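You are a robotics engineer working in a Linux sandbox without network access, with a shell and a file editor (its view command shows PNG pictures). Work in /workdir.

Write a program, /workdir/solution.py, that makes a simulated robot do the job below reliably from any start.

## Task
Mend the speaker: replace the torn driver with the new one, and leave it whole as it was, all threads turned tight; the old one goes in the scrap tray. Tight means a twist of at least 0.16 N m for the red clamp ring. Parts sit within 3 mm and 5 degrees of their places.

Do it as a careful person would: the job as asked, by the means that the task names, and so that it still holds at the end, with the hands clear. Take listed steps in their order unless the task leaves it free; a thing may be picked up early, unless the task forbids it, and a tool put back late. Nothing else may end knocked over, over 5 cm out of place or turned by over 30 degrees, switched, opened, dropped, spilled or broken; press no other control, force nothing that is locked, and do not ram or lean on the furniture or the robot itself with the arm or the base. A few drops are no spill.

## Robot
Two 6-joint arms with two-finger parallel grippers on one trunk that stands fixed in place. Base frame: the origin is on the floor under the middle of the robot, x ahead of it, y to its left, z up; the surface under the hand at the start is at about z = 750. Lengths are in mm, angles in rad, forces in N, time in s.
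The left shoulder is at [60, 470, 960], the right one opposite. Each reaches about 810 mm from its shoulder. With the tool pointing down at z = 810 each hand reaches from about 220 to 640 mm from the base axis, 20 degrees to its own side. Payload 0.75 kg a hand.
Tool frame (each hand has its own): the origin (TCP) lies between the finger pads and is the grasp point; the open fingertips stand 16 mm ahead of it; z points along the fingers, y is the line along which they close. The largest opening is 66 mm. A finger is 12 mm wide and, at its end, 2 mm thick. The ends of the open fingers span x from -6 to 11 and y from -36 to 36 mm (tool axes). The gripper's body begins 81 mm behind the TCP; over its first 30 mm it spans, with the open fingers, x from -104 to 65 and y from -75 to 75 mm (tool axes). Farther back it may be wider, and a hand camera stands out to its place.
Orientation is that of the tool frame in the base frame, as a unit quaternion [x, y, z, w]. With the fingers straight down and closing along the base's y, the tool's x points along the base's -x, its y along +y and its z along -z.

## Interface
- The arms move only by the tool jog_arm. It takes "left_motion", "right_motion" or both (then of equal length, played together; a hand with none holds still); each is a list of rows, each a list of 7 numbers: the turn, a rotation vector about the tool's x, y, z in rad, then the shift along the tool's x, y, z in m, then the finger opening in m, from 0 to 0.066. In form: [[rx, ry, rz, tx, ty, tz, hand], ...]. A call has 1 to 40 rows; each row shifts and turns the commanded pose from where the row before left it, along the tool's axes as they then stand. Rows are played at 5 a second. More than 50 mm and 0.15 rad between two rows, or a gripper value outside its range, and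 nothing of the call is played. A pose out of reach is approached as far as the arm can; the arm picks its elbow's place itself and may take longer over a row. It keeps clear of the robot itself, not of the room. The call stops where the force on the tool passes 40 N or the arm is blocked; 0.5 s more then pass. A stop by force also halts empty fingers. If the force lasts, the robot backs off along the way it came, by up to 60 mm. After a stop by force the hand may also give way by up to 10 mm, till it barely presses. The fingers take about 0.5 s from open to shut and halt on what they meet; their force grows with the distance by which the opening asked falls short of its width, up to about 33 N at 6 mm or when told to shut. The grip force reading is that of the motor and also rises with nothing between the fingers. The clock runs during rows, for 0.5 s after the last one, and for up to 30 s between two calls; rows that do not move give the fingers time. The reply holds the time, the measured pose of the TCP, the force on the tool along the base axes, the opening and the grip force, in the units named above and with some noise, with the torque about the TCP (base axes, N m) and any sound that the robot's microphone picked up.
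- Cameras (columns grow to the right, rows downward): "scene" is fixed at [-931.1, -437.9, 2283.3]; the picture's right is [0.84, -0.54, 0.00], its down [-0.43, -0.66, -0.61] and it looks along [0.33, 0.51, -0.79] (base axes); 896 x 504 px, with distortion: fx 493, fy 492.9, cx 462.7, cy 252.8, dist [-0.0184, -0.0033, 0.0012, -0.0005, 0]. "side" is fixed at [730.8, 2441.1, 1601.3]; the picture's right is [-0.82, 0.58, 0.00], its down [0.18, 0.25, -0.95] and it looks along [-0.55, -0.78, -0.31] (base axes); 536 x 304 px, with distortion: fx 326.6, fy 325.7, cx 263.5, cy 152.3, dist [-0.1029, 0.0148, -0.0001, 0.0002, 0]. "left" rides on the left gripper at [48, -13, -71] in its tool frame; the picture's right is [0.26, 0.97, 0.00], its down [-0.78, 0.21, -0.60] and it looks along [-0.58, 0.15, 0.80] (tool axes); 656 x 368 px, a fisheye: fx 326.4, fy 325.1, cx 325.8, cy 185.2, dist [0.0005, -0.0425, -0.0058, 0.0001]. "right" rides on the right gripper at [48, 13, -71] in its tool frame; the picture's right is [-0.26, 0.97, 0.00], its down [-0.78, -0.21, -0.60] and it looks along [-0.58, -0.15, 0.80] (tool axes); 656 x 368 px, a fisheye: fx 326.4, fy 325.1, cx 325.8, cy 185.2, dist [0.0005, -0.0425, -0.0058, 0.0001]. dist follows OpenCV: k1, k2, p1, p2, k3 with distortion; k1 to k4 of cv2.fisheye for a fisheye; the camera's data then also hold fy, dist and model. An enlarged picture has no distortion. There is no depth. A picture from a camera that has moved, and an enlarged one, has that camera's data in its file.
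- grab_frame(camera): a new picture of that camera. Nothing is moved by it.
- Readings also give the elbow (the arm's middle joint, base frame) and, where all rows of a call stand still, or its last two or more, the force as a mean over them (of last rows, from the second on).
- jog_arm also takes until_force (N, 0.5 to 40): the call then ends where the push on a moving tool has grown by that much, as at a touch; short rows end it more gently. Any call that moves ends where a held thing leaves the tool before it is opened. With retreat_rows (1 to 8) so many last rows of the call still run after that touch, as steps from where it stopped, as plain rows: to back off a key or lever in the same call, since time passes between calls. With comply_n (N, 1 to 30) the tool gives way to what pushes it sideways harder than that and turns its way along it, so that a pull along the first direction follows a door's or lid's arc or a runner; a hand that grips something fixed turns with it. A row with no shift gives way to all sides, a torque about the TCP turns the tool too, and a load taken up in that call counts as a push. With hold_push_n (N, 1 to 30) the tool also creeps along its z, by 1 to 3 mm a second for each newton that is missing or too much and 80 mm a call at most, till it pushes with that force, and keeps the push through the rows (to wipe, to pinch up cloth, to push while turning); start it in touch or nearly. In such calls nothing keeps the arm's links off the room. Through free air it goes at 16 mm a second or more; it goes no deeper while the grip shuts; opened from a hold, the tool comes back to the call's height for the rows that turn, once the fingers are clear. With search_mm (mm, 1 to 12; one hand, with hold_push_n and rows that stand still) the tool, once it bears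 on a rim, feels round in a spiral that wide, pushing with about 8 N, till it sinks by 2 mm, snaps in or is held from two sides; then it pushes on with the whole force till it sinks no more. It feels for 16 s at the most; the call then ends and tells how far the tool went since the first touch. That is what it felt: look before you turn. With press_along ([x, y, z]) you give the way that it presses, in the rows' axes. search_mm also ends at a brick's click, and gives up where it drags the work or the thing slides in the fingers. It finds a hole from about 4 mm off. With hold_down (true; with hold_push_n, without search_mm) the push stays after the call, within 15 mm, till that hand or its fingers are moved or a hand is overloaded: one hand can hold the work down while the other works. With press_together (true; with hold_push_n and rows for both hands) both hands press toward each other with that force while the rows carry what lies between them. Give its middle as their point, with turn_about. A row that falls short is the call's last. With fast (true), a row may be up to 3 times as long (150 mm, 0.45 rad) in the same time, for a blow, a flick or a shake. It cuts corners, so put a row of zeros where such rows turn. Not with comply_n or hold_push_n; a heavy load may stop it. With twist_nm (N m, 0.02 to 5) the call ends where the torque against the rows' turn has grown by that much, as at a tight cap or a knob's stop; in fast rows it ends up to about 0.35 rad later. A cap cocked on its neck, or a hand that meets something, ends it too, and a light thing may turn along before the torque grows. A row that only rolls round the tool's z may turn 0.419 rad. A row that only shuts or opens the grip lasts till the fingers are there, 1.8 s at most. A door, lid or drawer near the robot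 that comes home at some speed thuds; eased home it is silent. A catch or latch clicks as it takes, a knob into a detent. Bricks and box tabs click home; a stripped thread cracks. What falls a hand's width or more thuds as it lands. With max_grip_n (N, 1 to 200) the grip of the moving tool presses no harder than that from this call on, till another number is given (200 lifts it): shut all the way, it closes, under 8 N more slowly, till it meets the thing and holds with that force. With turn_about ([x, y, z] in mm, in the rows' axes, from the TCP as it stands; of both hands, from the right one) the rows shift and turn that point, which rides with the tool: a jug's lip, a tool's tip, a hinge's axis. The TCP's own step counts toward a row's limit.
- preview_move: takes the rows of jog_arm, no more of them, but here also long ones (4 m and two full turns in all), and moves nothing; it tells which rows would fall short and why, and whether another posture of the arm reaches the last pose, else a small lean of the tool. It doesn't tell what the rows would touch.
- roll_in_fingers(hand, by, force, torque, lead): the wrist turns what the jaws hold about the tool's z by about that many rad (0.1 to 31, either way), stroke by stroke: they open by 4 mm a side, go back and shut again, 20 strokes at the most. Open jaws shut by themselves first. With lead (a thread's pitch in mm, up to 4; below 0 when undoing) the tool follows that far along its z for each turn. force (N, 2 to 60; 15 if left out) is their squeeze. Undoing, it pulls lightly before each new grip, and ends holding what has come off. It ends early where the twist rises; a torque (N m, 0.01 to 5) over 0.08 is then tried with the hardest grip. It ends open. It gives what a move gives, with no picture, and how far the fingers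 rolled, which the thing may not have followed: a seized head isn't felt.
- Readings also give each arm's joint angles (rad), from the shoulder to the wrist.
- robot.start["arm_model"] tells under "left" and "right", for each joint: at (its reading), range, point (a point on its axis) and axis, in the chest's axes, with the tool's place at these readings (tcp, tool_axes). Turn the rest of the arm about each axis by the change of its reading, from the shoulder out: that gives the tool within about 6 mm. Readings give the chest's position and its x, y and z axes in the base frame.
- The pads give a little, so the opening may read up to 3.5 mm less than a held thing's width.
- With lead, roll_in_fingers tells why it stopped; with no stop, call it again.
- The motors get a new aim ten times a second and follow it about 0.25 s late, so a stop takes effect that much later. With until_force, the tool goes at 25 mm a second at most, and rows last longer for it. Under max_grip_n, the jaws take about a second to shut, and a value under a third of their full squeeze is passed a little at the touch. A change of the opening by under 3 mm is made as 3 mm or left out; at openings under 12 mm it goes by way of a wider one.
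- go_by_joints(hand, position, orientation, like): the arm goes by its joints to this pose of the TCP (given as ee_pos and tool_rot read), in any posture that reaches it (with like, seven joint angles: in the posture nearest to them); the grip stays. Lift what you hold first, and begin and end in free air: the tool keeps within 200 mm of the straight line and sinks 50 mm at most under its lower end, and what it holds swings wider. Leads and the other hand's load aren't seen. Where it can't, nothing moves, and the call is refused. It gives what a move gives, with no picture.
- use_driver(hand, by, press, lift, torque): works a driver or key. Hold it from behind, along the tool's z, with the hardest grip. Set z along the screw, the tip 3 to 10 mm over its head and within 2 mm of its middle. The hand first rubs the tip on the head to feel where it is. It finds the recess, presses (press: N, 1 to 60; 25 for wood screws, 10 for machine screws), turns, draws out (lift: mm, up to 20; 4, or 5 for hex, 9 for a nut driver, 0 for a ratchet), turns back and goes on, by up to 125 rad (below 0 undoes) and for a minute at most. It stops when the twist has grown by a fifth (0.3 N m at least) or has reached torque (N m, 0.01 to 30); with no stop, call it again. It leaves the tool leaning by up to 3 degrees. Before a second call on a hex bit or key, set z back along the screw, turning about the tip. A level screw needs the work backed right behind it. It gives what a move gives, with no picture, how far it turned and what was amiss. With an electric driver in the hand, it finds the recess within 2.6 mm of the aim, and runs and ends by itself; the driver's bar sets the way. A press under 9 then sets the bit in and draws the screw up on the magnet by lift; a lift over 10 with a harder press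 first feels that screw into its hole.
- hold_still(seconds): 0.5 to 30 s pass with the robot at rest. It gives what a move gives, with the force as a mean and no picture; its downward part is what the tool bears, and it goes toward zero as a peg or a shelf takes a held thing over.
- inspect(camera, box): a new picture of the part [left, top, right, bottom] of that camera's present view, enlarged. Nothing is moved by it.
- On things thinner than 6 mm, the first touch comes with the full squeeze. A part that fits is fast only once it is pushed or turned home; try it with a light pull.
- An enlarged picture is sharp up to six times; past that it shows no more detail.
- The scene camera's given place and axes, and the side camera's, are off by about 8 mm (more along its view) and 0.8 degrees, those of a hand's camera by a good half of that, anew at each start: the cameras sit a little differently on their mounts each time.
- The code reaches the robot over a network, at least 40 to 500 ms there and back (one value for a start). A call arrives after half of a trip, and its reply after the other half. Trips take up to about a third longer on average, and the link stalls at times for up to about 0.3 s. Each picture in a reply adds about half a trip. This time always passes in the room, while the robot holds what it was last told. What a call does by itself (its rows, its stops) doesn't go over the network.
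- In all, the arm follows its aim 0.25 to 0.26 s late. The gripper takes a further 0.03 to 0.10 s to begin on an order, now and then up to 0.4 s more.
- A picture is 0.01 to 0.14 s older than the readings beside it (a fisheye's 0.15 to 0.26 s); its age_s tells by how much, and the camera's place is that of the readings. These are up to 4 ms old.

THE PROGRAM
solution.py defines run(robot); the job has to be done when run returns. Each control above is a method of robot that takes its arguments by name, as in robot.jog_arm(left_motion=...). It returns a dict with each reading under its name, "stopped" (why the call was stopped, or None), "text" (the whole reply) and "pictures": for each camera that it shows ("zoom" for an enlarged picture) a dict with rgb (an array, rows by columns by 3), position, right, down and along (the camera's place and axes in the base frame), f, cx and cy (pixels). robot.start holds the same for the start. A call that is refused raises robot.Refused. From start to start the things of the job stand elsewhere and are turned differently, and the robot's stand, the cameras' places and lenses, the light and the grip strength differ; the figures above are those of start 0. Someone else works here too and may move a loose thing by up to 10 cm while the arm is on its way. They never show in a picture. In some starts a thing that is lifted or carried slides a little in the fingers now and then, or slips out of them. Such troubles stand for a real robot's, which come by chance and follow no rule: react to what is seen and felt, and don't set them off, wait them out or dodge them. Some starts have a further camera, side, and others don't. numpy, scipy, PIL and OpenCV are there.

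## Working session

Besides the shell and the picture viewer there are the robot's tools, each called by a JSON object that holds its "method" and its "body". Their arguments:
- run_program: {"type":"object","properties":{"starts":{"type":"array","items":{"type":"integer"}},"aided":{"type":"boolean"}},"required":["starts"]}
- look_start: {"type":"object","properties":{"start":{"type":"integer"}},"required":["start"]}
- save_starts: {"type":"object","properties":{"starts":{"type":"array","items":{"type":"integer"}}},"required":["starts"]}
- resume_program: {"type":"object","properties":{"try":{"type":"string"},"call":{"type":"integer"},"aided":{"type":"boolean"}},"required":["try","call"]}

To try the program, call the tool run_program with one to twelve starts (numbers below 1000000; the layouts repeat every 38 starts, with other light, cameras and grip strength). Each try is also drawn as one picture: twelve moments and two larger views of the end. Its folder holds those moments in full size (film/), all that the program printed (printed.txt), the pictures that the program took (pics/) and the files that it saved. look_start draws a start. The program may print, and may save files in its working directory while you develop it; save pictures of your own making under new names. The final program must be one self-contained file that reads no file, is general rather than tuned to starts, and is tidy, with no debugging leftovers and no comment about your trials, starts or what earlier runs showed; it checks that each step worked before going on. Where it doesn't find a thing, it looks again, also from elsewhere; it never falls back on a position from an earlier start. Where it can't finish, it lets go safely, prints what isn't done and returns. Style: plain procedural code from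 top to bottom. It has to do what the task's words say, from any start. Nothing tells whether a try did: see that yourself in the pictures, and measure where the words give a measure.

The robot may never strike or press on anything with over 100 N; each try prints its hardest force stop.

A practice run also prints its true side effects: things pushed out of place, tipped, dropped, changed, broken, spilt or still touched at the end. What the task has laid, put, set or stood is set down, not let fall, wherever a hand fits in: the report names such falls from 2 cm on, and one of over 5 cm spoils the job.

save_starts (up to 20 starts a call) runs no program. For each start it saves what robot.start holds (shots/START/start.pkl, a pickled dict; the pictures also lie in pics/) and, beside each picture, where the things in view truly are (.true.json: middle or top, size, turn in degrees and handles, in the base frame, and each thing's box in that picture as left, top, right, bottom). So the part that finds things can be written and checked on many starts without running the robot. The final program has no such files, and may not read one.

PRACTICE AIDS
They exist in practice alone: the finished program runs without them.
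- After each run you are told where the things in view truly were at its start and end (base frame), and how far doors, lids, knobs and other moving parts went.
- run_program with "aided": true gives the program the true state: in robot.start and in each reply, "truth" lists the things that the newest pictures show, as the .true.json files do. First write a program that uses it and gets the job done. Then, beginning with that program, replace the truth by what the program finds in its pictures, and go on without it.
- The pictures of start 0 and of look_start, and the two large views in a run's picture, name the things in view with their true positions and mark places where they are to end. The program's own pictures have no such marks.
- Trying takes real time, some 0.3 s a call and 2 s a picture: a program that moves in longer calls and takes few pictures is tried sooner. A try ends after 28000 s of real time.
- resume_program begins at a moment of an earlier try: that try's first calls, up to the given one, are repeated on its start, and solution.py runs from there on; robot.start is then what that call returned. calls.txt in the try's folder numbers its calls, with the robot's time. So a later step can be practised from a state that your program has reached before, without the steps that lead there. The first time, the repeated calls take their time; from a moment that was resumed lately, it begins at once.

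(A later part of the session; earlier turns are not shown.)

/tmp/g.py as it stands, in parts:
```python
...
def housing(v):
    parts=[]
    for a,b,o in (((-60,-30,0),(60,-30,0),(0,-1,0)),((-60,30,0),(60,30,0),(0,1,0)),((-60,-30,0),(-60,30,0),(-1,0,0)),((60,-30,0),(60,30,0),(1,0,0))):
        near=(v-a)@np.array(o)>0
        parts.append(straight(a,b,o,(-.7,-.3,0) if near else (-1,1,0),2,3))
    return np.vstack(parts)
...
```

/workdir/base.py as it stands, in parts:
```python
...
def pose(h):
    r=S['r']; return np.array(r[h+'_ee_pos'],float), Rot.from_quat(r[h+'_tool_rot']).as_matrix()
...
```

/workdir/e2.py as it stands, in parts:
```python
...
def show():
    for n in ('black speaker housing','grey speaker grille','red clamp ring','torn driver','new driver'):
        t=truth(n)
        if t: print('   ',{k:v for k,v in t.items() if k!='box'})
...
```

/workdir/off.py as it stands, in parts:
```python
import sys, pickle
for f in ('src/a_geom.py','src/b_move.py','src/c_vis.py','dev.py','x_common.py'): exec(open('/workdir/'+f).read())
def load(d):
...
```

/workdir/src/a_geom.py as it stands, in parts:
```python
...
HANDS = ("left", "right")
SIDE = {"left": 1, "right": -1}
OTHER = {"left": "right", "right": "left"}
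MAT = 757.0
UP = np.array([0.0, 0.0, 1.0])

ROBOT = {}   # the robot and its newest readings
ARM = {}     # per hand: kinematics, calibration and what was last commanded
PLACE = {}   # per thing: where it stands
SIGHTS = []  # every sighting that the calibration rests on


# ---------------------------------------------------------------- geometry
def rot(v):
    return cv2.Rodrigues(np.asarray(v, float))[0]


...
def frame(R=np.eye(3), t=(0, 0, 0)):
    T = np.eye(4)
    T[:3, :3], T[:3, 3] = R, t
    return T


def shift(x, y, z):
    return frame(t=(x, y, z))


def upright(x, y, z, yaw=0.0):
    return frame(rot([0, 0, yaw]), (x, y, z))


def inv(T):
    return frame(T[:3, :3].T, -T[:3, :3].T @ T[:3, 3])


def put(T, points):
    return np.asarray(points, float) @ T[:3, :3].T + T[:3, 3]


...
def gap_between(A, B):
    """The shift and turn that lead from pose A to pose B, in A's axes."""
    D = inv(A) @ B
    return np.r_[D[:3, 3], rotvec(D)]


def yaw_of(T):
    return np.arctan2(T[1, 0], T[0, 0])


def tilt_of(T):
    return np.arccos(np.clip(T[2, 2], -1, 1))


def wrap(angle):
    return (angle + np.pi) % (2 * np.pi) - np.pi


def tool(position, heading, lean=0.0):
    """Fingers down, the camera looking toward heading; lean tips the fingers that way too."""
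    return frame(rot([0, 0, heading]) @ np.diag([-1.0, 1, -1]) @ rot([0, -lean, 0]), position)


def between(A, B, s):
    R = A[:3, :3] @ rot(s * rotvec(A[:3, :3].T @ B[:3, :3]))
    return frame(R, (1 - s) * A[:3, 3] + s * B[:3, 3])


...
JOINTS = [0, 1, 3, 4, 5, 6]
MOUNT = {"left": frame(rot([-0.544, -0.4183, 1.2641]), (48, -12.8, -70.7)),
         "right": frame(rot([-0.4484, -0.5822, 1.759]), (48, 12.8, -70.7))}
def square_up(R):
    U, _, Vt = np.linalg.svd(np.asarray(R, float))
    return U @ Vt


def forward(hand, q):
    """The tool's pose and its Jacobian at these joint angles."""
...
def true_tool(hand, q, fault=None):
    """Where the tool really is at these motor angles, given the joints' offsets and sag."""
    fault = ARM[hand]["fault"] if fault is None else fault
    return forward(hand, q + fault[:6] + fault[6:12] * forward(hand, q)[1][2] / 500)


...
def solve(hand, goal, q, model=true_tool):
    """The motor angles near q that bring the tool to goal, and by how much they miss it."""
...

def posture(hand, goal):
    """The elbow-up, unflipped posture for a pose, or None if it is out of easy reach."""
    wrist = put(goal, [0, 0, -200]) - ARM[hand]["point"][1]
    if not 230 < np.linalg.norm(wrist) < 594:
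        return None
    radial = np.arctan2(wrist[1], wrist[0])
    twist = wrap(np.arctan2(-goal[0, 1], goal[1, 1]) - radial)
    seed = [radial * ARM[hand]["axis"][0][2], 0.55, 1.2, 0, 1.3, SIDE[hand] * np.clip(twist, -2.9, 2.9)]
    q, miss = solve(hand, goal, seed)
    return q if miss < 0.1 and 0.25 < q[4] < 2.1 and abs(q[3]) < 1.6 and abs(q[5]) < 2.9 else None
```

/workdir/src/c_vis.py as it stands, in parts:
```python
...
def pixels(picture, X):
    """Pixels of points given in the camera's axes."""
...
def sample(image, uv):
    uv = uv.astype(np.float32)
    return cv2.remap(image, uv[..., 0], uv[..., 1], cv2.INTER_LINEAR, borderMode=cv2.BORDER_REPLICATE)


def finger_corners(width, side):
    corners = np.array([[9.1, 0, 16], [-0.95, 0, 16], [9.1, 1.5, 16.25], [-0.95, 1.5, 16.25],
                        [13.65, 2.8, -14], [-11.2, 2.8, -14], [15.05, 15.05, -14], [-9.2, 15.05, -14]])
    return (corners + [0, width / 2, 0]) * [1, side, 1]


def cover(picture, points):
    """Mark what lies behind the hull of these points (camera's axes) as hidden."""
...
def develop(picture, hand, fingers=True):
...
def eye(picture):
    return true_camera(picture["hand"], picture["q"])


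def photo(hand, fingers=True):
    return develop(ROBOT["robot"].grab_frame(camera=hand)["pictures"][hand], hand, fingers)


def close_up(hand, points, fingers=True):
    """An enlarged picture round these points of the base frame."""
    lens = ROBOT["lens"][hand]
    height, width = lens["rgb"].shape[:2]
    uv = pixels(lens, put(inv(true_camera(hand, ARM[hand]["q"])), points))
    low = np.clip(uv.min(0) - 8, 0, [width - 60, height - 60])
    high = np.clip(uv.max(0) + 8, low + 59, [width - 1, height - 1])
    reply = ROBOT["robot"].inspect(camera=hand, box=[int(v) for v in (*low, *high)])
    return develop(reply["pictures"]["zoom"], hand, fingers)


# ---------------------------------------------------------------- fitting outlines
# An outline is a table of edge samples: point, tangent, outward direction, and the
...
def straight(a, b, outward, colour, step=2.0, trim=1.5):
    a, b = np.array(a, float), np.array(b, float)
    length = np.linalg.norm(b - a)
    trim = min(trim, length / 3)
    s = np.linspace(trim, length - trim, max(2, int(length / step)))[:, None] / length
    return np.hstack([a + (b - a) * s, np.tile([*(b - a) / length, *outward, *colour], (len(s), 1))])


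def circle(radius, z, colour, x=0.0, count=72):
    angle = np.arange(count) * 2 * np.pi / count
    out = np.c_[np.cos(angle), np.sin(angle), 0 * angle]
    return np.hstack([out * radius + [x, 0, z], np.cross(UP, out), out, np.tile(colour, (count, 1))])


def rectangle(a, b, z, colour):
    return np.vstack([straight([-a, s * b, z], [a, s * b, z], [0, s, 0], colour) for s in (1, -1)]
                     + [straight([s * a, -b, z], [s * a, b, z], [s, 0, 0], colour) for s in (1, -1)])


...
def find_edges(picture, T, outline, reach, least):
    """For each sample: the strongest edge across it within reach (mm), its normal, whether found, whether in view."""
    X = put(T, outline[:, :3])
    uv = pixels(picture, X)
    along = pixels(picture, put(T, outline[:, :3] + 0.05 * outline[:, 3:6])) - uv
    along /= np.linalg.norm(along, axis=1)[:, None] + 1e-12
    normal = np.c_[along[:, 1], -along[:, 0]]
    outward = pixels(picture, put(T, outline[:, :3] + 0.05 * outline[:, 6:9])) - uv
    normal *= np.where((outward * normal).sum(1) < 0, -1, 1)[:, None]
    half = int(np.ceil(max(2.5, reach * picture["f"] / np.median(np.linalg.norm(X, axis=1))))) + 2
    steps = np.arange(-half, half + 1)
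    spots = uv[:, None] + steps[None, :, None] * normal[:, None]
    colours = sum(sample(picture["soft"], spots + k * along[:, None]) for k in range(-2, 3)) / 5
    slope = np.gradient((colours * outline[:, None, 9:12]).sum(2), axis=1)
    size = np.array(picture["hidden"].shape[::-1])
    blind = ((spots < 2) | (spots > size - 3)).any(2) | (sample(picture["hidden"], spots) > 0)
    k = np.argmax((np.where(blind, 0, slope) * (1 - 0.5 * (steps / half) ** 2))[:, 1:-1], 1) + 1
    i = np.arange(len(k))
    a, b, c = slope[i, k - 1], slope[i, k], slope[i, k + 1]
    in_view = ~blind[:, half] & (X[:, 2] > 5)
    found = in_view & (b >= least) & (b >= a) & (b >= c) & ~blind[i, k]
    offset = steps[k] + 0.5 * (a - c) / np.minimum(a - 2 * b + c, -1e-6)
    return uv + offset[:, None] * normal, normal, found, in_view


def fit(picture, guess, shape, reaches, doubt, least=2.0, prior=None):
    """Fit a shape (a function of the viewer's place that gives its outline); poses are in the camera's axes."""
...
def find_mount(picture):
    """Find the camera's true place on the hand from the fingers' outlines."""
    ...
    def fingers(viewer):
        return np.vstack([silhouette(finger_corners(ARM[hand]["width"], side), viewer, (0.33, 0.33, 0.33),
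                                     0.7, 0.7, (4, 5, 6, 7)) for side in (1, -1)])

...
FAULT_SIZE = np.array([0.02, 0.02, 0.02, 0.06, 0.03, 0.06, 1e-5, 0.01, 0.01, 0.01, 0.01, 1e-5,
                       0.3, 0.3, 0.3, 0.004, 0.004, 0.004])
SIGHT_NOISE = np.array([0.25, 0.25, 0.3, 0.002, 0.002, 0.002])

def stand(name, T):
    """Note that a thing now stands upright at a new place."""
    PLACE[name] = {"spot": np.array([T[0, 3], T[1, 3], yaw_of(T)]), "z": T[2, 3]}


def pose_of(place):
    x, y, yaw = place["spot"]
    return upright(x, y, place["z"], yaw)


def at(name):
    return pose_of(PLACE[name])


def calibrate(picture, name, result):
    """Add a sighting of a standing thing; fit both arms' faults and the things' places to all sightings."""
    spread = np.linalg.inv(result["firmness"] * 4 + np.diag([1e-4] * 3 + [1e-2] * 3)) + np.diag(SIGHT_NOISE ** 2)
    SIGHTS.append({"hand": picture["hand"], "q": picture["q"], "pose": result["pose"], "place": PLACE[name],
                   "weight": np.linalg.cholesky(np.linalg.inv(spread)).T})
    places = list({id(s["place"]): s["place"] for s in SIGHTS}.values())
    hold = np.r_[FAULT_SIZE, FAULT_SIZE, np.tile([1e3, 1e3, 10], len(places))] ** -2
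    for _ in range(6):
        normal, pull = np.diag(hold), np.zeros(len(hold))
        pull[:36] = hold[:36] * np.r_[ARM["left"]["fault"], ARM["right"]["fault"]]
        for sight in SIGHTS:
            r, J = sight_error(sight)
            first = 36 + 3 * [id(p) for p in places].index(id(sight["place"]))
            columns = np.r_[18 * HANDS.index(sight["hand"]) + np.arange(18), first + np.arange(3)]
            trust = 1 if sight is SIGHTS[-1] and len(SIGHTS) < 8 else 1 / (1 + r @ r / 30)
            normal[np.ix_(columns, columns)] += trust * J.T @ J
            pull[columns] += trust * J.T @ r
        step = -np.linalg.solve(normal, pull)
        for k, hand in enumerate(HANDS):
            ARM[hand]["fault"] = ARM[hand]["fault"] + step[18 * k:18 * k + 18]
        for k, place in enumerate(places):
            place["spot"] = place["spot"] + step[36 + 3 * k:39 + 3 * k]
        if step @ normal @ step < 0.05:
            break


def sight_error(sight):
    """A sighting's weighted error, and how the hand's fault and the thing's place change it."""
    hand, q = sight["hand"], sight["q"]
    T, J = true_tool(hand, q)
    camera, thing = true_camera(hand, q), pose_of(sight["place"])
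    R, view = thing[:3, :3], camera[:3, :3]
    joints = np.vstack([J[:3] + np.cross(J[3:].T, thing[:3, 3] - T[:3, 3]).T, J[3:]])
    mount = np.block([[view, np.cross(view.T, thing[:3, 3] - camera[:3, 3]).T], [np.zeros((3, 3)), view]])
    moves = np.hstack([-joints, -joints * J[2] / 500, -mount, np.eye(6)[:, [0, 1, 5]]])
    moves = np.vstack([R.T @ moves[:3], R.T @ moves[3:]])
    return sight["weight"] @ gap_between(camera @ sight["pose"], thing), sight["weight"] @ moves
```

View /tmp/m.png

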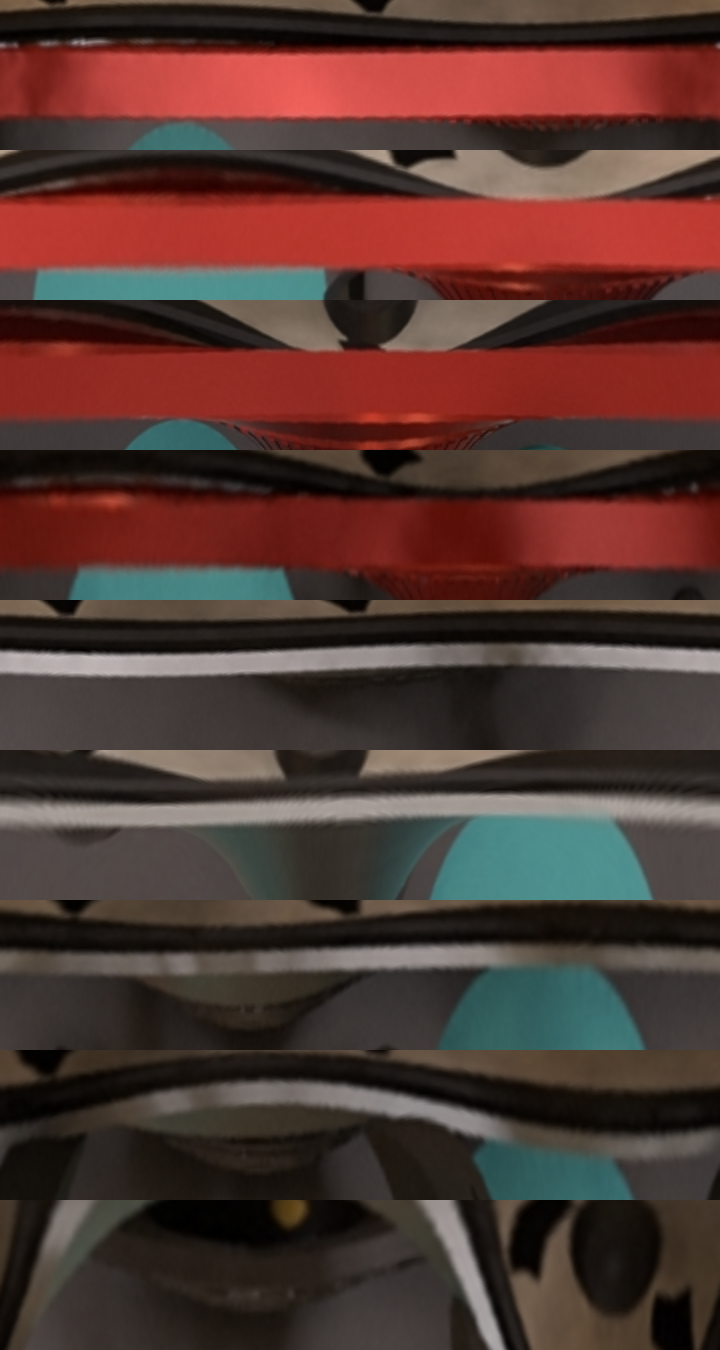

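```bash
cd /workdir && mkdir -p old && cp -r src old/src1 && cp dev.py x_common.py old/ && python3 - <<'E'
s=open('src/a_geom.py').read()
s=s.replace('''MAT = 757.0
UP = np.array([0.0, 0.0, 1.0])

ROBOT = {}   # the robot and its newest readings
ARM = {}     # per hand: kinematics, calibration and what was last commanded
PLACE = {}   # per thing: where it stands
SIGHTS = []  # every sighting that the calibration rests on
''','''UP = np.array([0.0, 0.0, 1.0])
MAT = 757.0      # height of the work mat
TRAVEL = 865.0   # from this height on an empty hand passes over everything on the mat

ROBOT = {}       # the robot and its newest readings
ARM = {}         # per hand: kinematics, calibration, last command, what it holds
PLACE = {}       # per thing: the pose of the middle of its top face
''')
s=s.replace('''def between(A, B, s):''','''def raised(T, by):
    return shift(0, 0, by) @ T


def aloft(T):
    return raised(T, max(0.0, TRAVEL - T[2, 3]))


def level(T):
    return upright(*T[:3, 3], yaw_of(T))


def distance(A, B):
    return np.linalg.norm(A[:2, 3] - B[:2, 3])


def between(A, B, s):''')
s=s[:s.index('def posture(')]+'''def stretch(hand, goal):
    """How far the wrist is from the shoulder."""
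    return np.linalg.norm(put(goal, [0, 0, -200]) - ARM[hand]["point"][1])


def bearing(hand, T):
    """The direction from the shoulder to a pose."""
    x, y = T[:2, 3] - ARM[hand]["point"][0, :2]
    return np.arctan2(y, x)


def posture(hand, goal):
    """The elbow-up, unflipped posture for a pose, or None if it is out of easy reach."""
    if not 230 < stretch(hand, goal) < 596:
        return None
    radial = bearing(hand, goal @ shift(0, 0, -200))
    twist = wrap(np.arctan2(-goal[0, 1], goal[1, 1]) - radial)
    seed = [radial * ARM[hand]["axis"][0][2], 0.55, 1.2, 0, 1.3, SIDE[hand] * np.clip(twist, -2.9, 2.9)]
    q, miss = solve(hand, goal, seed)
    return q if miss < 0.1 and 0.25 < q[4] < 2.1 and abs(q[3]) < 1.6 and abs(q[5]) < 2.9 else None
'''
open('src/a_geom.py','w').write(s)
E
cat > src/b_move.py <<'E'


# ---------------------------------------------------------------- moving
# The joints are soft and stick. Each is commanded a little ahead of where it is to go.

PLAY = np.array([[-3, 3], [-32, 11], [-8, 8], [-3, 4], [-7, 2], [-4, 5]]) / 1000  # backward, forward
STIFFNESS = np.array([90, 200, 200, 12, 40, 11.0])                                # N m per rad


def read(reply):
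    """Note a reply's readings."""
    ROBOT["reply"] = reply
    for hand, arm in ARM.items():
        q = np.array(reply[hand + "_joint angles"])[JOINTS]
        T, J = forward(hand, q)
        miss = np.array(reply[hand + "_ee_pos"]) - T[:3, 3]
        arm["q"] = q + J[:3].T @ np.linalg.solve(J[:3] @ J[:3].T + 150.0 ** 2 * np.eye(3), miss)
        arm["width"] = reply[hand + "_finger_gap"]
    return reply


def set_up(robot):
    start = robot.start
    for store in (ROBOT, ARM, PLACE):
        store.clear()
    ROBOT.update(robot=robot, lens={hand: start["pictures"][hand] for hand in HANDS}, sightings=[])
    chest = np.array([0, 0, start["chest position"][2]])
    for hand in HANDS:
        model = start["arm_model"][hand]
        axis = np.array(model["axis"])[JOINTS]
        ARM[hand] = {"at": np.array(model["at"])[JOINTS], "range": np.array(model["range"])[JOINTS],
                     "point": np.array(model["point"])[JOINTS] + chest,
                     "axis": axis / np.linalg.norm(axis, axis=1)[:, None],
                     "tool": frame(square_up(model["tool_axes"]).T, model["tcp"] + chest),
                     "fault": np.zeros(18), "mount": MOUNT[hand], "play": PLAY.copy(),
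                     "opening": 66.0, "holds": None, "grasp": None, "parked": False}
    read(start)
    for arm in ARM.values():
        arm["order"] = arm["q"].copy()


def where(hand):
    return true_tool(hand, ARM[hand]["q"])[0]


def play(hand, orders, **options):
    """Play a list of commanded joint angles."""
    arm = ARM[hand]
    arm["parked"] = False
    for first in range(0, len(orders), 40):
        poses = [forward(hand, q)[0] for q in [arm["order"], *orders[first:first + 40]]]
        steps = [gap_between(a, b) for a, b in zip(poses, poses[1:])]
        rows = [[*step[3:].tolist(), *(step[:3] / 1000).tolist(), arm["opening"] / 1000] for step in steps]
        reply = read(ROBOT["robot"].jog_arm(**{hand + "_motion": rows}, **options))
        if reply["stopped"]:
            arm["order"] = arm["q"].copy()
            break
        arm["order"] = orders[first:first + 40][-1]
    return reply


def follow(hand, path, free=True):
    """Make the joints follow a path in spite of their friction; in free air, learn that friction."""
    arm = ARM[hand]
    low, high = arm["play"].T
    orders, way, rest = [], np.zeros(6), path[0]
    for q in path[1:]:
        moving = np.abs(q - rest) > 0.0005
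        way, rest = np.where(moving, np.sign(q - rest), way), np.where(moving, q, rest)
        lead = (low + high) / 2 + way * (high - low) / 2
        orders += [rest + lead] if orders else [path[0] + lead, rest + lead]
    reply = play(hand, orders + orders[-1:])
    for j in np.flatnonzero(way) if free and not reply["stopped"] else ():
        end = int(way[j] > 0)
        change = 0.7 * np.clip(rest[j] - arm["q"][j], -0.015, 0.015)
        arm["play"][j, end] += change
        if arm["play"][j, 1] - arm["play"][j, 0] < 0.5 * np.ptp(PLAY[j]):
            arm["play"][j, 1 - end] += change
    arm["play"] = np.clip(arm["play"], PLAY - 0.03, PLAY + 0.03)
    return reply


def move(hand, *goals, step=20.0, free=True):
    """Go along straight lines through these poses."""
    path, T = [ARM[hand]["q"]], where(hand)
    for goal in goals:
        gap = gap_between(T, goal)
        count = int(max(np.linalg.norm(gap[:3]) / step, np.linalg.norm(gap[3:]) / 0.09)) + 1
        for k in range(1, count + 1):
            path.append(solve(hand, between(T, goal, k / count), path[-1])[0])
        T = goal
    return follow(hand, path, free)


def settle(hand, goal, within):
    """Correct a free hand until it is at the goal; small shifts are left to the three big joints."""
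    for _ in range(7):
        q = ARM[hand]["q"]
        T, J = true_tool(hand, q)
        miss = goal[:3, 3] - T[:3, 3]
        if np.linalg.norm(gap_between(T, goal)[3:]) > 0.012:
            move(hand, goal, step=5)
        elif np.linalg.norm(miss * [1, 1, 0.6]) > within:
            follow(hand, [q, q + np.r_[np.linalg.solve(J[:3, :3], miss), 0, 0, 0]])
        else:
            break


def swing(hand, goal):
    """Go to a pose joint by joint, through free air."""
    start, end = ARM[hand]["q"], posture(hand, goal)
    if end is None:
        raise RuntimeError("a pose is out of the %s hand's reach" % hand)
    count = 2
    while True:
        path = list(np.linspace(start, end, count))
        poses = [forward(hand, q)[0] for q in path]
        steps = np.array([gap_between(a, b) for a, b in zip(poses, poses[1:])])
        excess = np.linalg.norm(steps.reshape(-1, 2, 3) / [[25], [0.12]], axis=2).max()
        if excess <= 1:
            return follow(hand, path)
        count = int(count * excess) + 1


def travel(hand, goal):
    """Take an empty hand up, over and down to a pose."""
    if where(hand)[2, 3] < TRAVEL - 10:
        move(hand, aloft(where(hand)), step=12)
    swing(hand, aloft(goal))
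    if goal[2, 3] < TRAVEL:
        move(hand, goal, step=12)


def park(hand):
    if not ARM[hand]["parked"]:
        travel(hand, tool((340, SIDE[hand] * 330, 960), -SIDE[hand] * 0.4))
        ARM[hand]["parked"] = True


def relax(hand):
    """Command the middle of each joint's play: the hand stays put and bears on nothing."""
    arm = ARM[hand]
    order = arm["q"] + arm["play"].mean(1)
    return play(hand, [(arm["order"] + order) / 2, order])


def bear_down(hand, force):
    """Press straight down on what the hand touches."""
    arm = ARM[hand]
    J = forward(hand, arm["q"])[1]
    way = np.sign(np.linalg.solve(J, [0, 0, -1, 0, 0, 0])) * [0, 1, 0, 0, 0, 0]
    order = arm["q"] + arm["play"].mean(1) + way * np.ptp(arm["play"], axis=1) / 2 - force * J[2] / 1000 / STIFFNESS
    return play(hand, list(np.linspace(arm["order"], order, 5)[1:]) + [order])


def grip(hand, opening):
    ARM[hand]["opening"] = float(opening)
    play(hand, [ARM[hand]["order"]])
    return ARM[hand]["width"]


def roll(hand, angle, step, **options):
    """Roll the wrist alone to this angle; above 0 lies anticlockwise, seen from above."""
    arm = ARM[hand]
    order = np.r_[arm["order"][:5], angle * roll_sense(hand)]
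    count = int(abs(order[5] - arm["order"][5]) / step) + 1
    return play(hand, list(np.linspace(arm["order"], order, count + 1)[1:]) + [order], **options)


def roll_sense(hand):
    return np.sign(forward(hand, ARM[hand]["q"])[1][5, 5])


def rolled(hand):
    return ARM[hand]["q"][5] * roll_sense(hand)
E
python3 - <<'E'
s=open('/workdir/src/c_vis.py').read()
i=s.index('def stand(name, T):'); j=s.index('def sight_error(sight):')
s=s[:i]+'''def spot_pose(spot):
    return upright(spot[0], spot[1], MAT + HEIGHT["speaker"], spot[2])


def add_sighting(picture, result, spot):
    """Note a sighting of the closed speaker, which stands at spot (x, y, yaw)."""
    spread = np.linalg.inv(result["firmness"] * 4 + np.diag([1e-4] * 3 + [1e-2] * 3)) + np.diag(SIGHT_NOISE ** 2)
    ROBOT["sightings"].append({"hand": picture["hand"], "q": picture["q"], "pose": result["pose"], "spot": spot,
                               "weight": np.linalg.cholesky(np.linalg.inv(spread)).T})


def adjust():
    """Fit both arms' faults and the speaker's spots to all sightings."""
    spots = {id(sight["spot"]): sight["spot"] for sight in ROBOT["sightings"]}
    hold = np.r_[FAULT_SIZE, FAULT_SIZE, np.tile([1e3, 1e3, 10], len(spots))] ** -2
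    for rounds in range(7):
        normal, pull = np.diag(hold), np.zeros(len(hold))
        pull[:36] = hold[:36] * np.r_[ARM["left"]["fault"], ARM["right"]["fault"]]
        for sight in ROBOT["sightings"]:
            r, J = sight_error(sight)
            first = 36 + 3 * list(spots).index(id(sight["spot"]))
            columns = np.r_[18 * HANDS.index(sight["hand"]) + np.arange(18), first + np.arange(3)]
            trust = 1 if rounds < 3 else 1 / (1 + r @ r / 30)
            normal[np.ix_(columns, columns)] += trust * J.T @ J
            pull[columns] += trust * J.T @ r
        step = -np.linalg.solve(normal, pull)
        for k, hand in enumerate(HANDS):
            ARM[hand]["fault"] = ARM[hand]["fault"] + step[18 * k:18 * k + 18]
        for k, spot in enumerate(spots.values()):
            spot += step[36 + 3 * k:39 + 3 * k]


'''+s[j:]
s=s.replace('pose_of(sight["place"])','spot_pose(sight["spot"])')
i=s.index('def close_up('); j=s.index('# ---------------------------------------------------------------- fitting outlines')
s=s[:i]+s[j:]
s=s.replace('''def photo(hand, fingers=True):
    return develop(ROBOT["robot"].grab_frame(camera=hand)["pictures"][hand], hand, fingers)''','''def photo(hand):
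    return develop(ROBOT["robot"].grab_frame(camera=hand)["pictures"][hand], hand)''')
s=s.replace('''def circle(radius, z, colour, x=0.0, count=72):
    angle = np.arange(count) * 2 * np.pi / count
    out = np.c_[np.cos(angle), np.sin(angle), 0 * angle]
    return np.hstack([out * radius + [x, 0, z], np.cross(UP, out), out, np.tile(colour, (count, 1))])


def rectangle(a, b, z, colour):
    return np.vstack([straight([-a, s * b, z], [a, s * b, z], [0, s, 0], colour) for s in (1, -1)]
                     + [straight([s * a, -b, z], [s * a, b, z], [s, 0, 0], colour) for s in (1, -1)])
''','''def circle(radius, colour, count=60):
    angle = np.arange(count) * 2 * np.pi / count
    out = np.c_[np.cos(angle), np.sin(angle), 0 * angle]
    return np.hstack([out * radius, np.cross(UP, out), out, np.tile(colour, (count, 1))])


def rectangle(a, b, colour, trim=2.5):
    return np.vstack([straight([-a, s * b, 0], [a, s * b, 0], [0, s, 0], colour, trim=trim) for s in (1, -1)]
                     + [straight([s * a, -b, 0], [s * a, b, 0], [s, 0, 0], colour, trim=trim) for s in (1, -1)])
''')
s=s.replace('''def finger_corners(''','''def unseen(picture, uv):
    """Which pixels lie outside the picture or behind the hand."""
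    size = np.array(picture["hidden"].shape[::-1])
    outside = ((uv < 2) | (uv > size - 3)).any(-1)
    outside |= np.hypot(uv[..., 0] - picture["cx"], uv[..., 1] - picture["cy"]) > 0.98 * picture["f"]
    return outside | (sample(picture["hidden"], uv) > 0)


def finger_corners(''')
s=s.replace('''    size = np.array(picture["hidden"].shape[::-1])
    blind = ((spots < 2) | (spots > size - 3)).any(2) | (sample(picture["hidden"], spots) > 0)
''','''    blind = unseen(picture, spots)
''')
open('/workdir/src/c_vis.py','w').write(s)
E
cat > src/d_find.py <<'E'


# ---------------------------------------------------------------- the things

HALF = {"speaker": (60, 30), "housing": (60, 30), "grille": (60, 30), "tray": (50, 40),
        "ring": (23, 23), "old driver": (18, 18), "new driver": (18, 18)}
HEIGHT = {"speaker": 56, "housing": 30, "grille": 26, "tray": 22, "ring": 18.5, "old driver": 24, "new driver": 24}
ROUND = ("ring", "old driver", "new driver")
BOSS = -22.0                             # the threaded boss lies this far along the housing
DRIVER_SEAT = shift(BOSS, 0, 19)         # seats: where a part's top lies, from the top of what takes it
RING_SEAT = shift(BOSS, 0, 21.5)
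THREAD_START = shift(BOSS, 0, 26.3)
GRILLE_SEAT = shift(0, 0, 26)
TRAY_SEAT = shift(0, 0, 6)
AREA = (250, 650, -460, 360)             # the part of the table that is searched: x from, to, y from, to


def outline(name, viewer):
    """The edges of a thing's top face as they show from a viewer's place."""
    if name == "ring":
        return np.vstack([circle(22.8, (-1, 1, 0)), circle(15.8, (1, -1, 0))])
    if name in ROUND:
        return np.vstack([circle(17.95, (-1, 0, 0)), circle(15.95, (0.33, 0.33, 0.33))])
    if name == "tray":
        return rectangle(50, 40, (-1, 0, 0), trim=8)
    edges = rectangle(60, 30, (-1, 0, 0))
    if name == "housing":
        facing = ((viewer - edges[:, :3]) * edges[:, 6:9]).sum(1) > 0
        edges[:, 9:] = np.where(facing[:, None], (-0.7, -0.3, 0), (-1, 1, 0))
        rays = (viewer - edges[:, :3]) / max(viewer[2], 30)
        passes = [np.hypot(*(edges[:, :2] + z * rays[:, :2] - [BOSS, 0]).T) for z in (10, 22)]
        edges = edges[np.minimum(*passes) > 24]
    return edges


def corners(name):
    """Points round a thing's top and foot."""
    a, b = HALF[name]
    rim = circle(a, UP, 16)[:, :3] if name in ROUND else rectangle(a, b, UP, trim=0)[::4, :3]
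    rim = rim if name in ROUND else np.vstack([rim, [[x, y, 0] for x in (a, -a) for y in (b, -b)]])
    return np.vstack([rim, rim - HEIGHT[name] * UP])


def tint(picture, pose, radius, z=0.0):
    """The median colour on a circle about a thing's axis."""
    uv = pixels(picture, put(pose, circle(radius, UP, 24)[:, :3] + z * UP))
    return np.median(sample(picture["soft"], uv[None])[0], axis=0) + 1


def right_colour(picture, name, pose):
    if name == "ring":
        red, green, blue = tint(picture, pose, 19.3)
        return red > 1.6 * max(green, blue)
    if name in ROUND:
        cone, surround, rim = tint(picture, pose, 9, -2), tint(picture, pose, 14.5), tint(picture, pose, 17)
        yellow = cone[2] / cone[0] < 0.5 * rim[2] / rim[0]
        return cone[0] > 1.2 * surround[0] and yellow == (name == "new driver")
    red, green, blue = tint(picture, pose, 22)
    return red > 1.5 * blue if name == "tray" else name == "housing" or 0.65 * green < red < 1.8 * blue


def proposals(picture, name, z):
    """The likeliest poses of a thing whose top lies at this height, anywhere in a picture."""
    grid = np.mgrid[AREA[0]:AREA[1]:2, AREA[2]:AREA[3]:2, z:z + 1][..., 0].transpose(1, 2, 0)
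    uv = pixels(picture, put(inv(eye(picture)), grid.reshape(-1, 3))).reshape(*grid.shape[:2], 2)
    dx, dy = np.gradient(sample(picture["soft"], uv), axis=(0, 1))
    blur = 0.6 if name in ROUND else 1.2
    cos, sin, total = [cv2.GaussianBlur(a.sum(2), (0, 0), blur) for a in (dx * dx - dy * dy, 2 * dx * dy, dx * dx + dy * dy)]
    weight = (~unseen(picture, uv) / (total + 20)).astype(np.float32)
    edges = outline(name, 1000 * UP)
    yaws = [0.0] if name in ROUND else np.arange(-np.pi, 0, np.pi / 45)
    scores = []
    for yaw in yaws:
        cells = tuple(np.round(put(upright(0, 0, 0, yaw), edges[:, :3])[:, :2] / 2 + 35).astype(int).T)
        angle = 2 * (np.arctan2(edges[:, 7], edges[:, 6]) + yaw)
        score = 0
        for field, values in ((cos, np.cos(angle)), (sin, np.sin(angle))):
            kernel = np.zeros((71, 71), np.float32)
            np.add.at(kernel, cells, values / len(edges))
            score = score + cv2.filter2D(field * weight, -1, kernel, borderType=cv2.BORDER_CONSTANT)
        scores.append(score)
    best, turn = np.max(scores, axis=0), np.argmax(scores, axis=0)
    peaks = np.argwhere((best == cv2.dilate(best, np.ones((5, 5)))) & (best > 0.15))
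    peaks = sorted(peaks, key=lambda p: -best[tuple(p)])[:8]
    return [upright(*grid[i, j], yaws[turn[i, j]]) for i, j in peaks]


def match(picture, name, guess, doubt):
    """Fit a thing near a guessed pose. The result's "place" is its pose in the base frame."""
    camera = eye(picture)
    reaches = (3, 2, 1.2, 0.8) if name in ROUND else (7, 4, 2, 1, 0.7)
    doubt = [*doubt[:5], 1e-4 if name in ROUND else doubt[5]]
    result = fit(picture, inv(camera) @ guess, lambda viewer: outline(name, viewer), reaches, doubt,
                 1.5 if name == "housing" else 2.5)
    result["place"] = camera @ result["pose"]
    if result["shown"] < 0.45 or not right_colour(picture, name, result["pose"]):
        result["match"] = 0.0
    return result


def detect(picture, name, guess=None, rough=False):
    """Find a standing thing in a picture, near a guess or elsewhere; rough is for an uncalibrated arm."""
    heights = [MAT + HEIGHT[name]] if guess is None else [guess[2, 3]]
    heights += [MAT + HEIGHT[name]] * (abs(heights[0] - MAT - HEIGHT[name]) > 10)
    doubt = [20, 20, 20, 0.1, 0.1, 0.1] if rough else [10, 10, 4, 0.008, 0.008, 0.1]

    def tried(start):
        result = match(picture, name, start, doubt)
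        place = result["place"]
        twins = [n for n in PLACE if n != name and HALF[n] == HALF[name] and distance(PLACE[n], place) < 15]
        if abs(place[2, 3] - start[2, 3]) > (40 if rough else 10) or tilt_of(place) > 0.2 or twins:
            result["match"] = 0.0
        return result

    results = [] if guess is None else [tried(guess)]
    if not results or results[0]["match"] < 0.8:
        results += [tried(start) for z in heights for start in proposals(picture, name, z)]
    best = max(results, key=lambda r: r["match"] * r["shown"] ** 0.3, default=None)
    if best is None or best["match"] < 0.6:
        return None
    if guess is not None and abs(wrap(yaw_of(best["place"]) - yaw_of(guess))) > np.pi / 2:
        best["pose"], best["place"] = [best[key] @ upright(0, 0, 0, np.pi) for key in ("pose", "place")]
    return best


def see(hand, name, picture=None):
    """Take a picture from where the hand is and note a standing thing's place. Tells whether it showed."""
    picture = picture or photo(hand)
    arm = ARM[hand]
    if arm["holds"]:
        picture = dict(picture, hidden=picture["hidden"].copy())
        cover(picture, put(inv(arm["mount"]) @ arm["grasp"], corners(arm["holds"])))
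    result = detect(picture, name, PLACE.get(name))
    if result:
        PLACE[name] = level(result["place"])
    return result is not None


def see_held(hand, picture=None):
    """Measure how the held thing sits in the fingers. Tells whether it showed."""
    arm = ARM[hand]
    picture = picture or photo(hand)
    doubt = [6, 1.5, 6, 0.02, 0.02, 0.02]
    best = None
    for dx, dz, tilt in [(0, 0, 0)] + [(x, z, t) for t in (0, -0.2, 0.2) for z in (0, 4) for x in (0, -4, 4)]:
        start = where(hand) @ shift(dx, 0, dz + 14) @ frame(rot([0, tilt, 0])) @ shift(0, 0, -14) @ arm["grasp"]
        result = match(picture, arm["holds"], start, doubt[:1] * 3 + doubt[3:])
        best = result if best is None or result["match"] > best["match"] else best
        if best["match"] > 0.85:
            break
    if best["match"] > 0.6:
        arm["grasp"] = inv(where(hand)) @ best["place"]
    return best["match"] > 0.6


def viewpoint(hand, name, heading, lean=0.0, away=None):
    """A pose from which the hand's camera has a thing in plain view, leaning as far as the reach asks."""
    away = away or (175 if name in ROUND else 200)
    radial = bearing(hand, PLACE[name])
    for extra in np.arange(0, 0.9, 0.1):
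        T = tool((0, 0, 0), heading + max(0, 2 * extra - 0.6) * wrap(radial - heading), lean + extra)
        camera = PLACE[name][:3, 3] - (away + 100 * extra) * T[:3, :3] @ [-0.46, 0.11 * SIDE[hand], 0.88]
        T[:3, 3] = camera - T[:3, :3] @ MOUNT[hand][:3, 3]
        if stretch(hand, aloft(T)) < 585 and posture(hand, aloft(T)) is not None:
            return aloft(T)
    return None


def look_at(hand, name, heading=None):
    """Go and look at a thing. Tells whether it showed."""
    T = viewpoint(hand, name, bearing(hand, PLACE[name]) if heading is None else heading)
    if T is None:
        return False
    park(OTHER[hand])
    travel(hand, T)
    return see(hand, name)


# Overview poses for the left hand (x, y, z, heading, lean); the right hand's are mirrored.
OVERVIEWS = [(310, 230, 1060, -0.2, 0), (440, 230, 1040, -0.2, 0), (330, 140, 960, -0.3, 0.1),
             (400, 300, 950, -1.2, 0.2), (300, 260, 950, 0, 0), (450, 180, 940, -0.6, 0)]


def overviews(count=len(OVERVIEWS)):
    """Pictures of the mat from one pose after the other."""
    for first in range(0, count, 2):
        for hand in HANDS:
            if not ARM[hand]["holds"]:
                park(OTHER[hand])
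                for x, y, z, heading, lean in OVERVIEWS[first:first + 2]:
                    travel(hand, tool((x, SIDE[hand] * y, z), SIDE[hand] * heading, lean))
                    yield photo(hand)


def locate(name, pictures=(), rough=False):
    """Find a thing anywhere on the mat: in these pictures, else in new ones."""
    results = [detect(picture, name, PLACE.get(name), rough) for picture in pictures]
    results = [result for result in results if result]
    for picture in () if results else overviews():
        results = [result for result in [detect(picture, name, PLACE.get(name), rough)] if result]
        if results:
            break
    if not results:
        raise RuntimeError("the %s is nowhere to be seen" % name)
    place = level(max(results, key=lambda r: r["match"] * r["shown"] / np.linalg.norm(r["pose"][:3, 3]))["place"])
    PLACE[name] = raised(place, MAT + HEIGHT[name] - place[2, 3]) if rough else place


def calibrate(hand):
    """Look at the closed speaker from several sides to learn the arm's faults. Gives the pictures."""
    pictures, spot = [], None
    views = [(0, 0.1, 240), (0.9, 0.1, 200), (-0.9, 0.1, 200), (0, 0.35, 190), (-0.4, -0.1, 170), (0.4, 0.2, 260)]
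    park(OTHER[hand])
    for turn, lean, away in 2 * views:
        T = viewpoint(hand, "speaker", bearing(hand, PLACE["speaker"]) + turn, lean, away)
        if T is None:
            continue
        travel(hand, T)
        picture = photo(hand)
        result = detect(picture, "speaker", PLACE["speaker"], rough=True)
        if result is None:
            locate("speaker", rough=True)
            continue
        if spot is None or distance(result["place"], spot_pose(spot)) > 8 + 12 / len(pictures):
            spot = np.r_[result["place"][:2, 3], yaw_of(result["place"])]
        add_sighting(picture, result, spot)
        adjust()
        PLACE["speaker"] = spot_pose(spot)
        pictures.append(picture)
        if sum(sight["spot"] is spot for sight in ROBOT["sightings"]) == 5:
            return pictures
    raise RuntimeError("the %s camera cannot make out the speaker" % hand)


def survey():
    """Calibrate both arms, find the things and map the bare mat."""
    for hand in HANDS:
        find_mount(develop(ROBOT["lens"][hand], hand, fingers=False))
    pictures = list(overviews(2))
    locate("speaker", pictures, rough=True)
    for hand in HANDS[::-1]:
        pictures += calibrate(hand)
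    first, last = [[s["spot"] for s in ROBOT["sightings"] if s["hand"] == hand][-1] for hand in HANDS[::-1]]
    if distance(spot_pose(first), spot_pose(last)) < 30 and abs(wrap(first[2] - last[2])) < 0.08:
        for sight in ROBOT["sightings"]:
            sight["spot"] = last if sight["spot"] is first else sight["spot"]
        adjust()
    PLACE["speaker"] = spot_pose(last)
    locate("new driver", pictures[:4])
    locate("tray", pictures[:4])
    map_mat(pictures)
E
cat > src/e_plan.py <<'E'


# ---------------------------------------------------------------- planning

CELLS = np.mgrid[AREA[0]:AREA[1]:4, AREA[2]:AREA[3]:4, MAT:MAT + 1][..., 0].transpose(1, 2, 0)
REACH = 588.0
DEPTH = {"speaker": 41, "housing": 15, "grille": 13, "ring": 11, "old driver": 6, "new driver": 6}  # of the fingertips
OPENING = {"speaker": 66, "housing": 66, "grille": 66, "ring": 60, "old driver": 54, "new driver": 54}


def footprint(name, T, margin):
    """The map's cells under a thing."""
    x, y = np.abs(put(inv(T), CELLS)[..., :2]).transpose(2, 0, 1)
    a, b = HALF[name]
    return np.hypot(x, y) < a + margin if name in ROUND else np.hypot(np.maximum(x - a, 0), np.maximum(y - b, 0)) < margin


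def map_mat(pictures):
    """Note where the teal mat showed bare, or is covered only by a known thing."""
    seen, teal = np.zeros((2, *CELLS.shape[:2]))
    for picture in pictures:
        uv = pixels(picture, put(inv(eye(picture)), CELLS.reshape(-1, 3))).reshape(*CELLS.shape[:2], 2)
        red, green, blue = sample(picture["soft"], uv).transpose(2, 0, 1)
        shows = ~unseen(picture, uv)
        seen += shows
        teal += shows & (green > 1.3 * red + 4) & (blue > 1.1 * red + 4)
    bare = teal > 0.25 * seen
    for name, T in PLACE.items():
        bare |= footprint(name, T, 8)
    ROBOT["bare"] = cv2.morphologyEx(bare.astype(np.uint8), cv2.MORPH_CLOSE, np.ones((2, 2))) > 0


def relief(*ignored):
    """How high things stand above the mat, cell by cell; what is not bare mat counts as a low obstacle."""
    heights = np.where(ROBOT["bare"], 0.0, 10.0)
    for name, T in PLACE.items():
        if name not in ignored:
            top = T[2, 3] - MAT + (22 if name == "housing" else 0)
            heights = np.maximum(heights, footprint(name, T, 2) * top)
    return cv2.dilate(heights, np.ones((3, 3)))


def height_under(heights, points):
    i, j = np.round((points[:, :2] - CELLS[0, 0, :2]) / 4).astype(int).T
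    return heights[np.clip(i, 0, heights.shape[0] - 1), np.clip(j, 0, heights.shape[1] - 1)]


def hand_points(opening):
    """Points on the parts of the hand that come lowest, in the tool's axes."""
    half, points = opening / 2, []
    for a, b in (((-3, half, 16), (-12, half + 3, -14)), ((10, half, 16), (14, half + 3, -14)),
                 ((-3, half + 3, 16), (-33, half + 35, -55)), ((10, half + 3, 16), (28, half + 35, -55)),
                 ((55, 0, -74), (55, 24, -74)), ((65, 0, -88), (65, 24, -88)), ((25, 0, -81), (25, 75, -81))):
        points += list(np.linspace(a, b, 8))
    return np.vstack([points, np.multiply(points, [1, -1, 1])])


def workable(hand, T, opening, heights):
    """Whether the hand can come down to this pose from above without meeting anything."""
    if max(stretch(hand, T), stretch(hand, aloft(T))) > REACH:
        return False
    points = put(T, hand_points(opening))
    if (points[:, 2] < MAT + height_under(heights, points) + 2).any():
        return False
    return posture(hand, T) is not None and posture(hand, aloft(T)) is not None


def grasp_pose(name, T, turn, lean, along=0.0, depth=None):
    """The tool's pose that has the fingertips at the sides of a thing; turn is from its long axis."""
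    tips = put(T, [along, 0, -(depth or DEPTH[name])])
    return tool(tips, yaw_of(T) + turn, lean) @ shift(0 if name == "ring" else -3, 0, -16)


def turns(hand, name, T):
    """The ways round in which a hand may take a thing, the handiest first."""
    ahead = bearing(hand, T) - yaw_of(T)
    if name in ROUND:
        return [ahead + extra for extra in (0, 0.4, -0.4, 0.8, -0.8, 1.2, -1.2, 1.6, -1.6)]
    return sorted((turn for turn in (0, np.pi) if abs(wrap(turn - ahead)) < 2.4), key=lambda turn: abs(wrap(turn - ahead)))


def way_to_take(hand, name, T, lean, heights):
    for turn in turns(hand, name, T):
        if workable(hand, grasp_pose(name, T, turn, lean), OPENING[name], heights):
            return turn
    return None


def way_to_carry(hand, name, source, target, lean, heights):
    """The turn at which to take a thing and the target, turned to suit if the thing is round; or None."""
    if name in ROUND:
        first, second = [way_to_take(hand, name, T, lean, heights) for T in (source, target)]
        return None if first is None or second is None else (first, target @ upright(0, 0, 0, second - first))
    for turn in turns(hand, name, source):
        if all(workable(hand, grasp_pose(name, T, turn, lean), OPENING[name], heights) for T in (source, target)):
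            return turn, target
    return None


def free_spots(name, near, margin):
    """Poses at which a thing can stand on bare mat with room round it, the nearest first."""
    room = cv2.distanceTransform((relief(name) == 0).astype(np.uint8), cv2.DIST_L2, 5) * 4
    a, b = HALF[name]
    spine = np.c_[np.linspace(b - a, a - b, 5), np.zeros((5, 2))]
    ends = np.array([[x, y, 0] for x in (a - 8, 8 - a) for y in (b - 8, 8 - b)])
    swivels = [0] if name in ROUND else np.arange(-0.9, 0.91, 0.15)
    spots = [upright(x, y, MAT + HEIGHT[name], yaw_of(near) + swivel)
             for x, y, _ in CELLS[::3, ::3][room[::3, ::3] > b + margin] if x < 570 for swivel in swivels]
    spots.sort(key=lambda T: distance(T, near) + 70 * abs(wrap(yaw_of(T) - yaw_of(near))))
    for T in spots:
        if name in ROUND or (height_under(room, put(T, spine)).min() > b + margin
                             and height_under(room, put(T, ends)).min() > 11 + margin):
            yield T


def worker_for(speaker):
    """The hand that best reaches the boss and the middle of a speaker from straight above, or None."""
    def strain(hand):
        return max(stretch(hand, tool((*put(speaker, [x, 0, 0])[:2], TRAVEL), 0)) for x in (0, BOSS))

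    hand = min(HANDS, key=strain)
    return hand if strain(hand) < REACH - 6 else None


def pull_poses(speaker, puller):
    """Both hands lean apart along the speaker: one on the grille, the other below it on the housing."""
    end = SIDE[puller] * np.sign(speaker[1, 0])
    turn = np.pi * (end > 0)
    return {puller: grasp_pose("speaker", speaker, turn, 0.8, 2 * end, 12),
            OTHER[puller]: grasp_pose("speaker", speaker, turn + np.pi, 0.85, -12 * end, 40)}


def puller_for(speaker, heights):
    """The hand that pulls the grille off a speaker at this pose, or None if the job cannot be done there."""
    worker = worker_for(speaker)
    for puller in (worker, OTHER[worker]) if worker else ():
        if all(workable(hand, T, 66, heights) for hand, T in pull_poses(speaker, puller).items()):
            return puller
    return None
E
```

```text
(no output)
```

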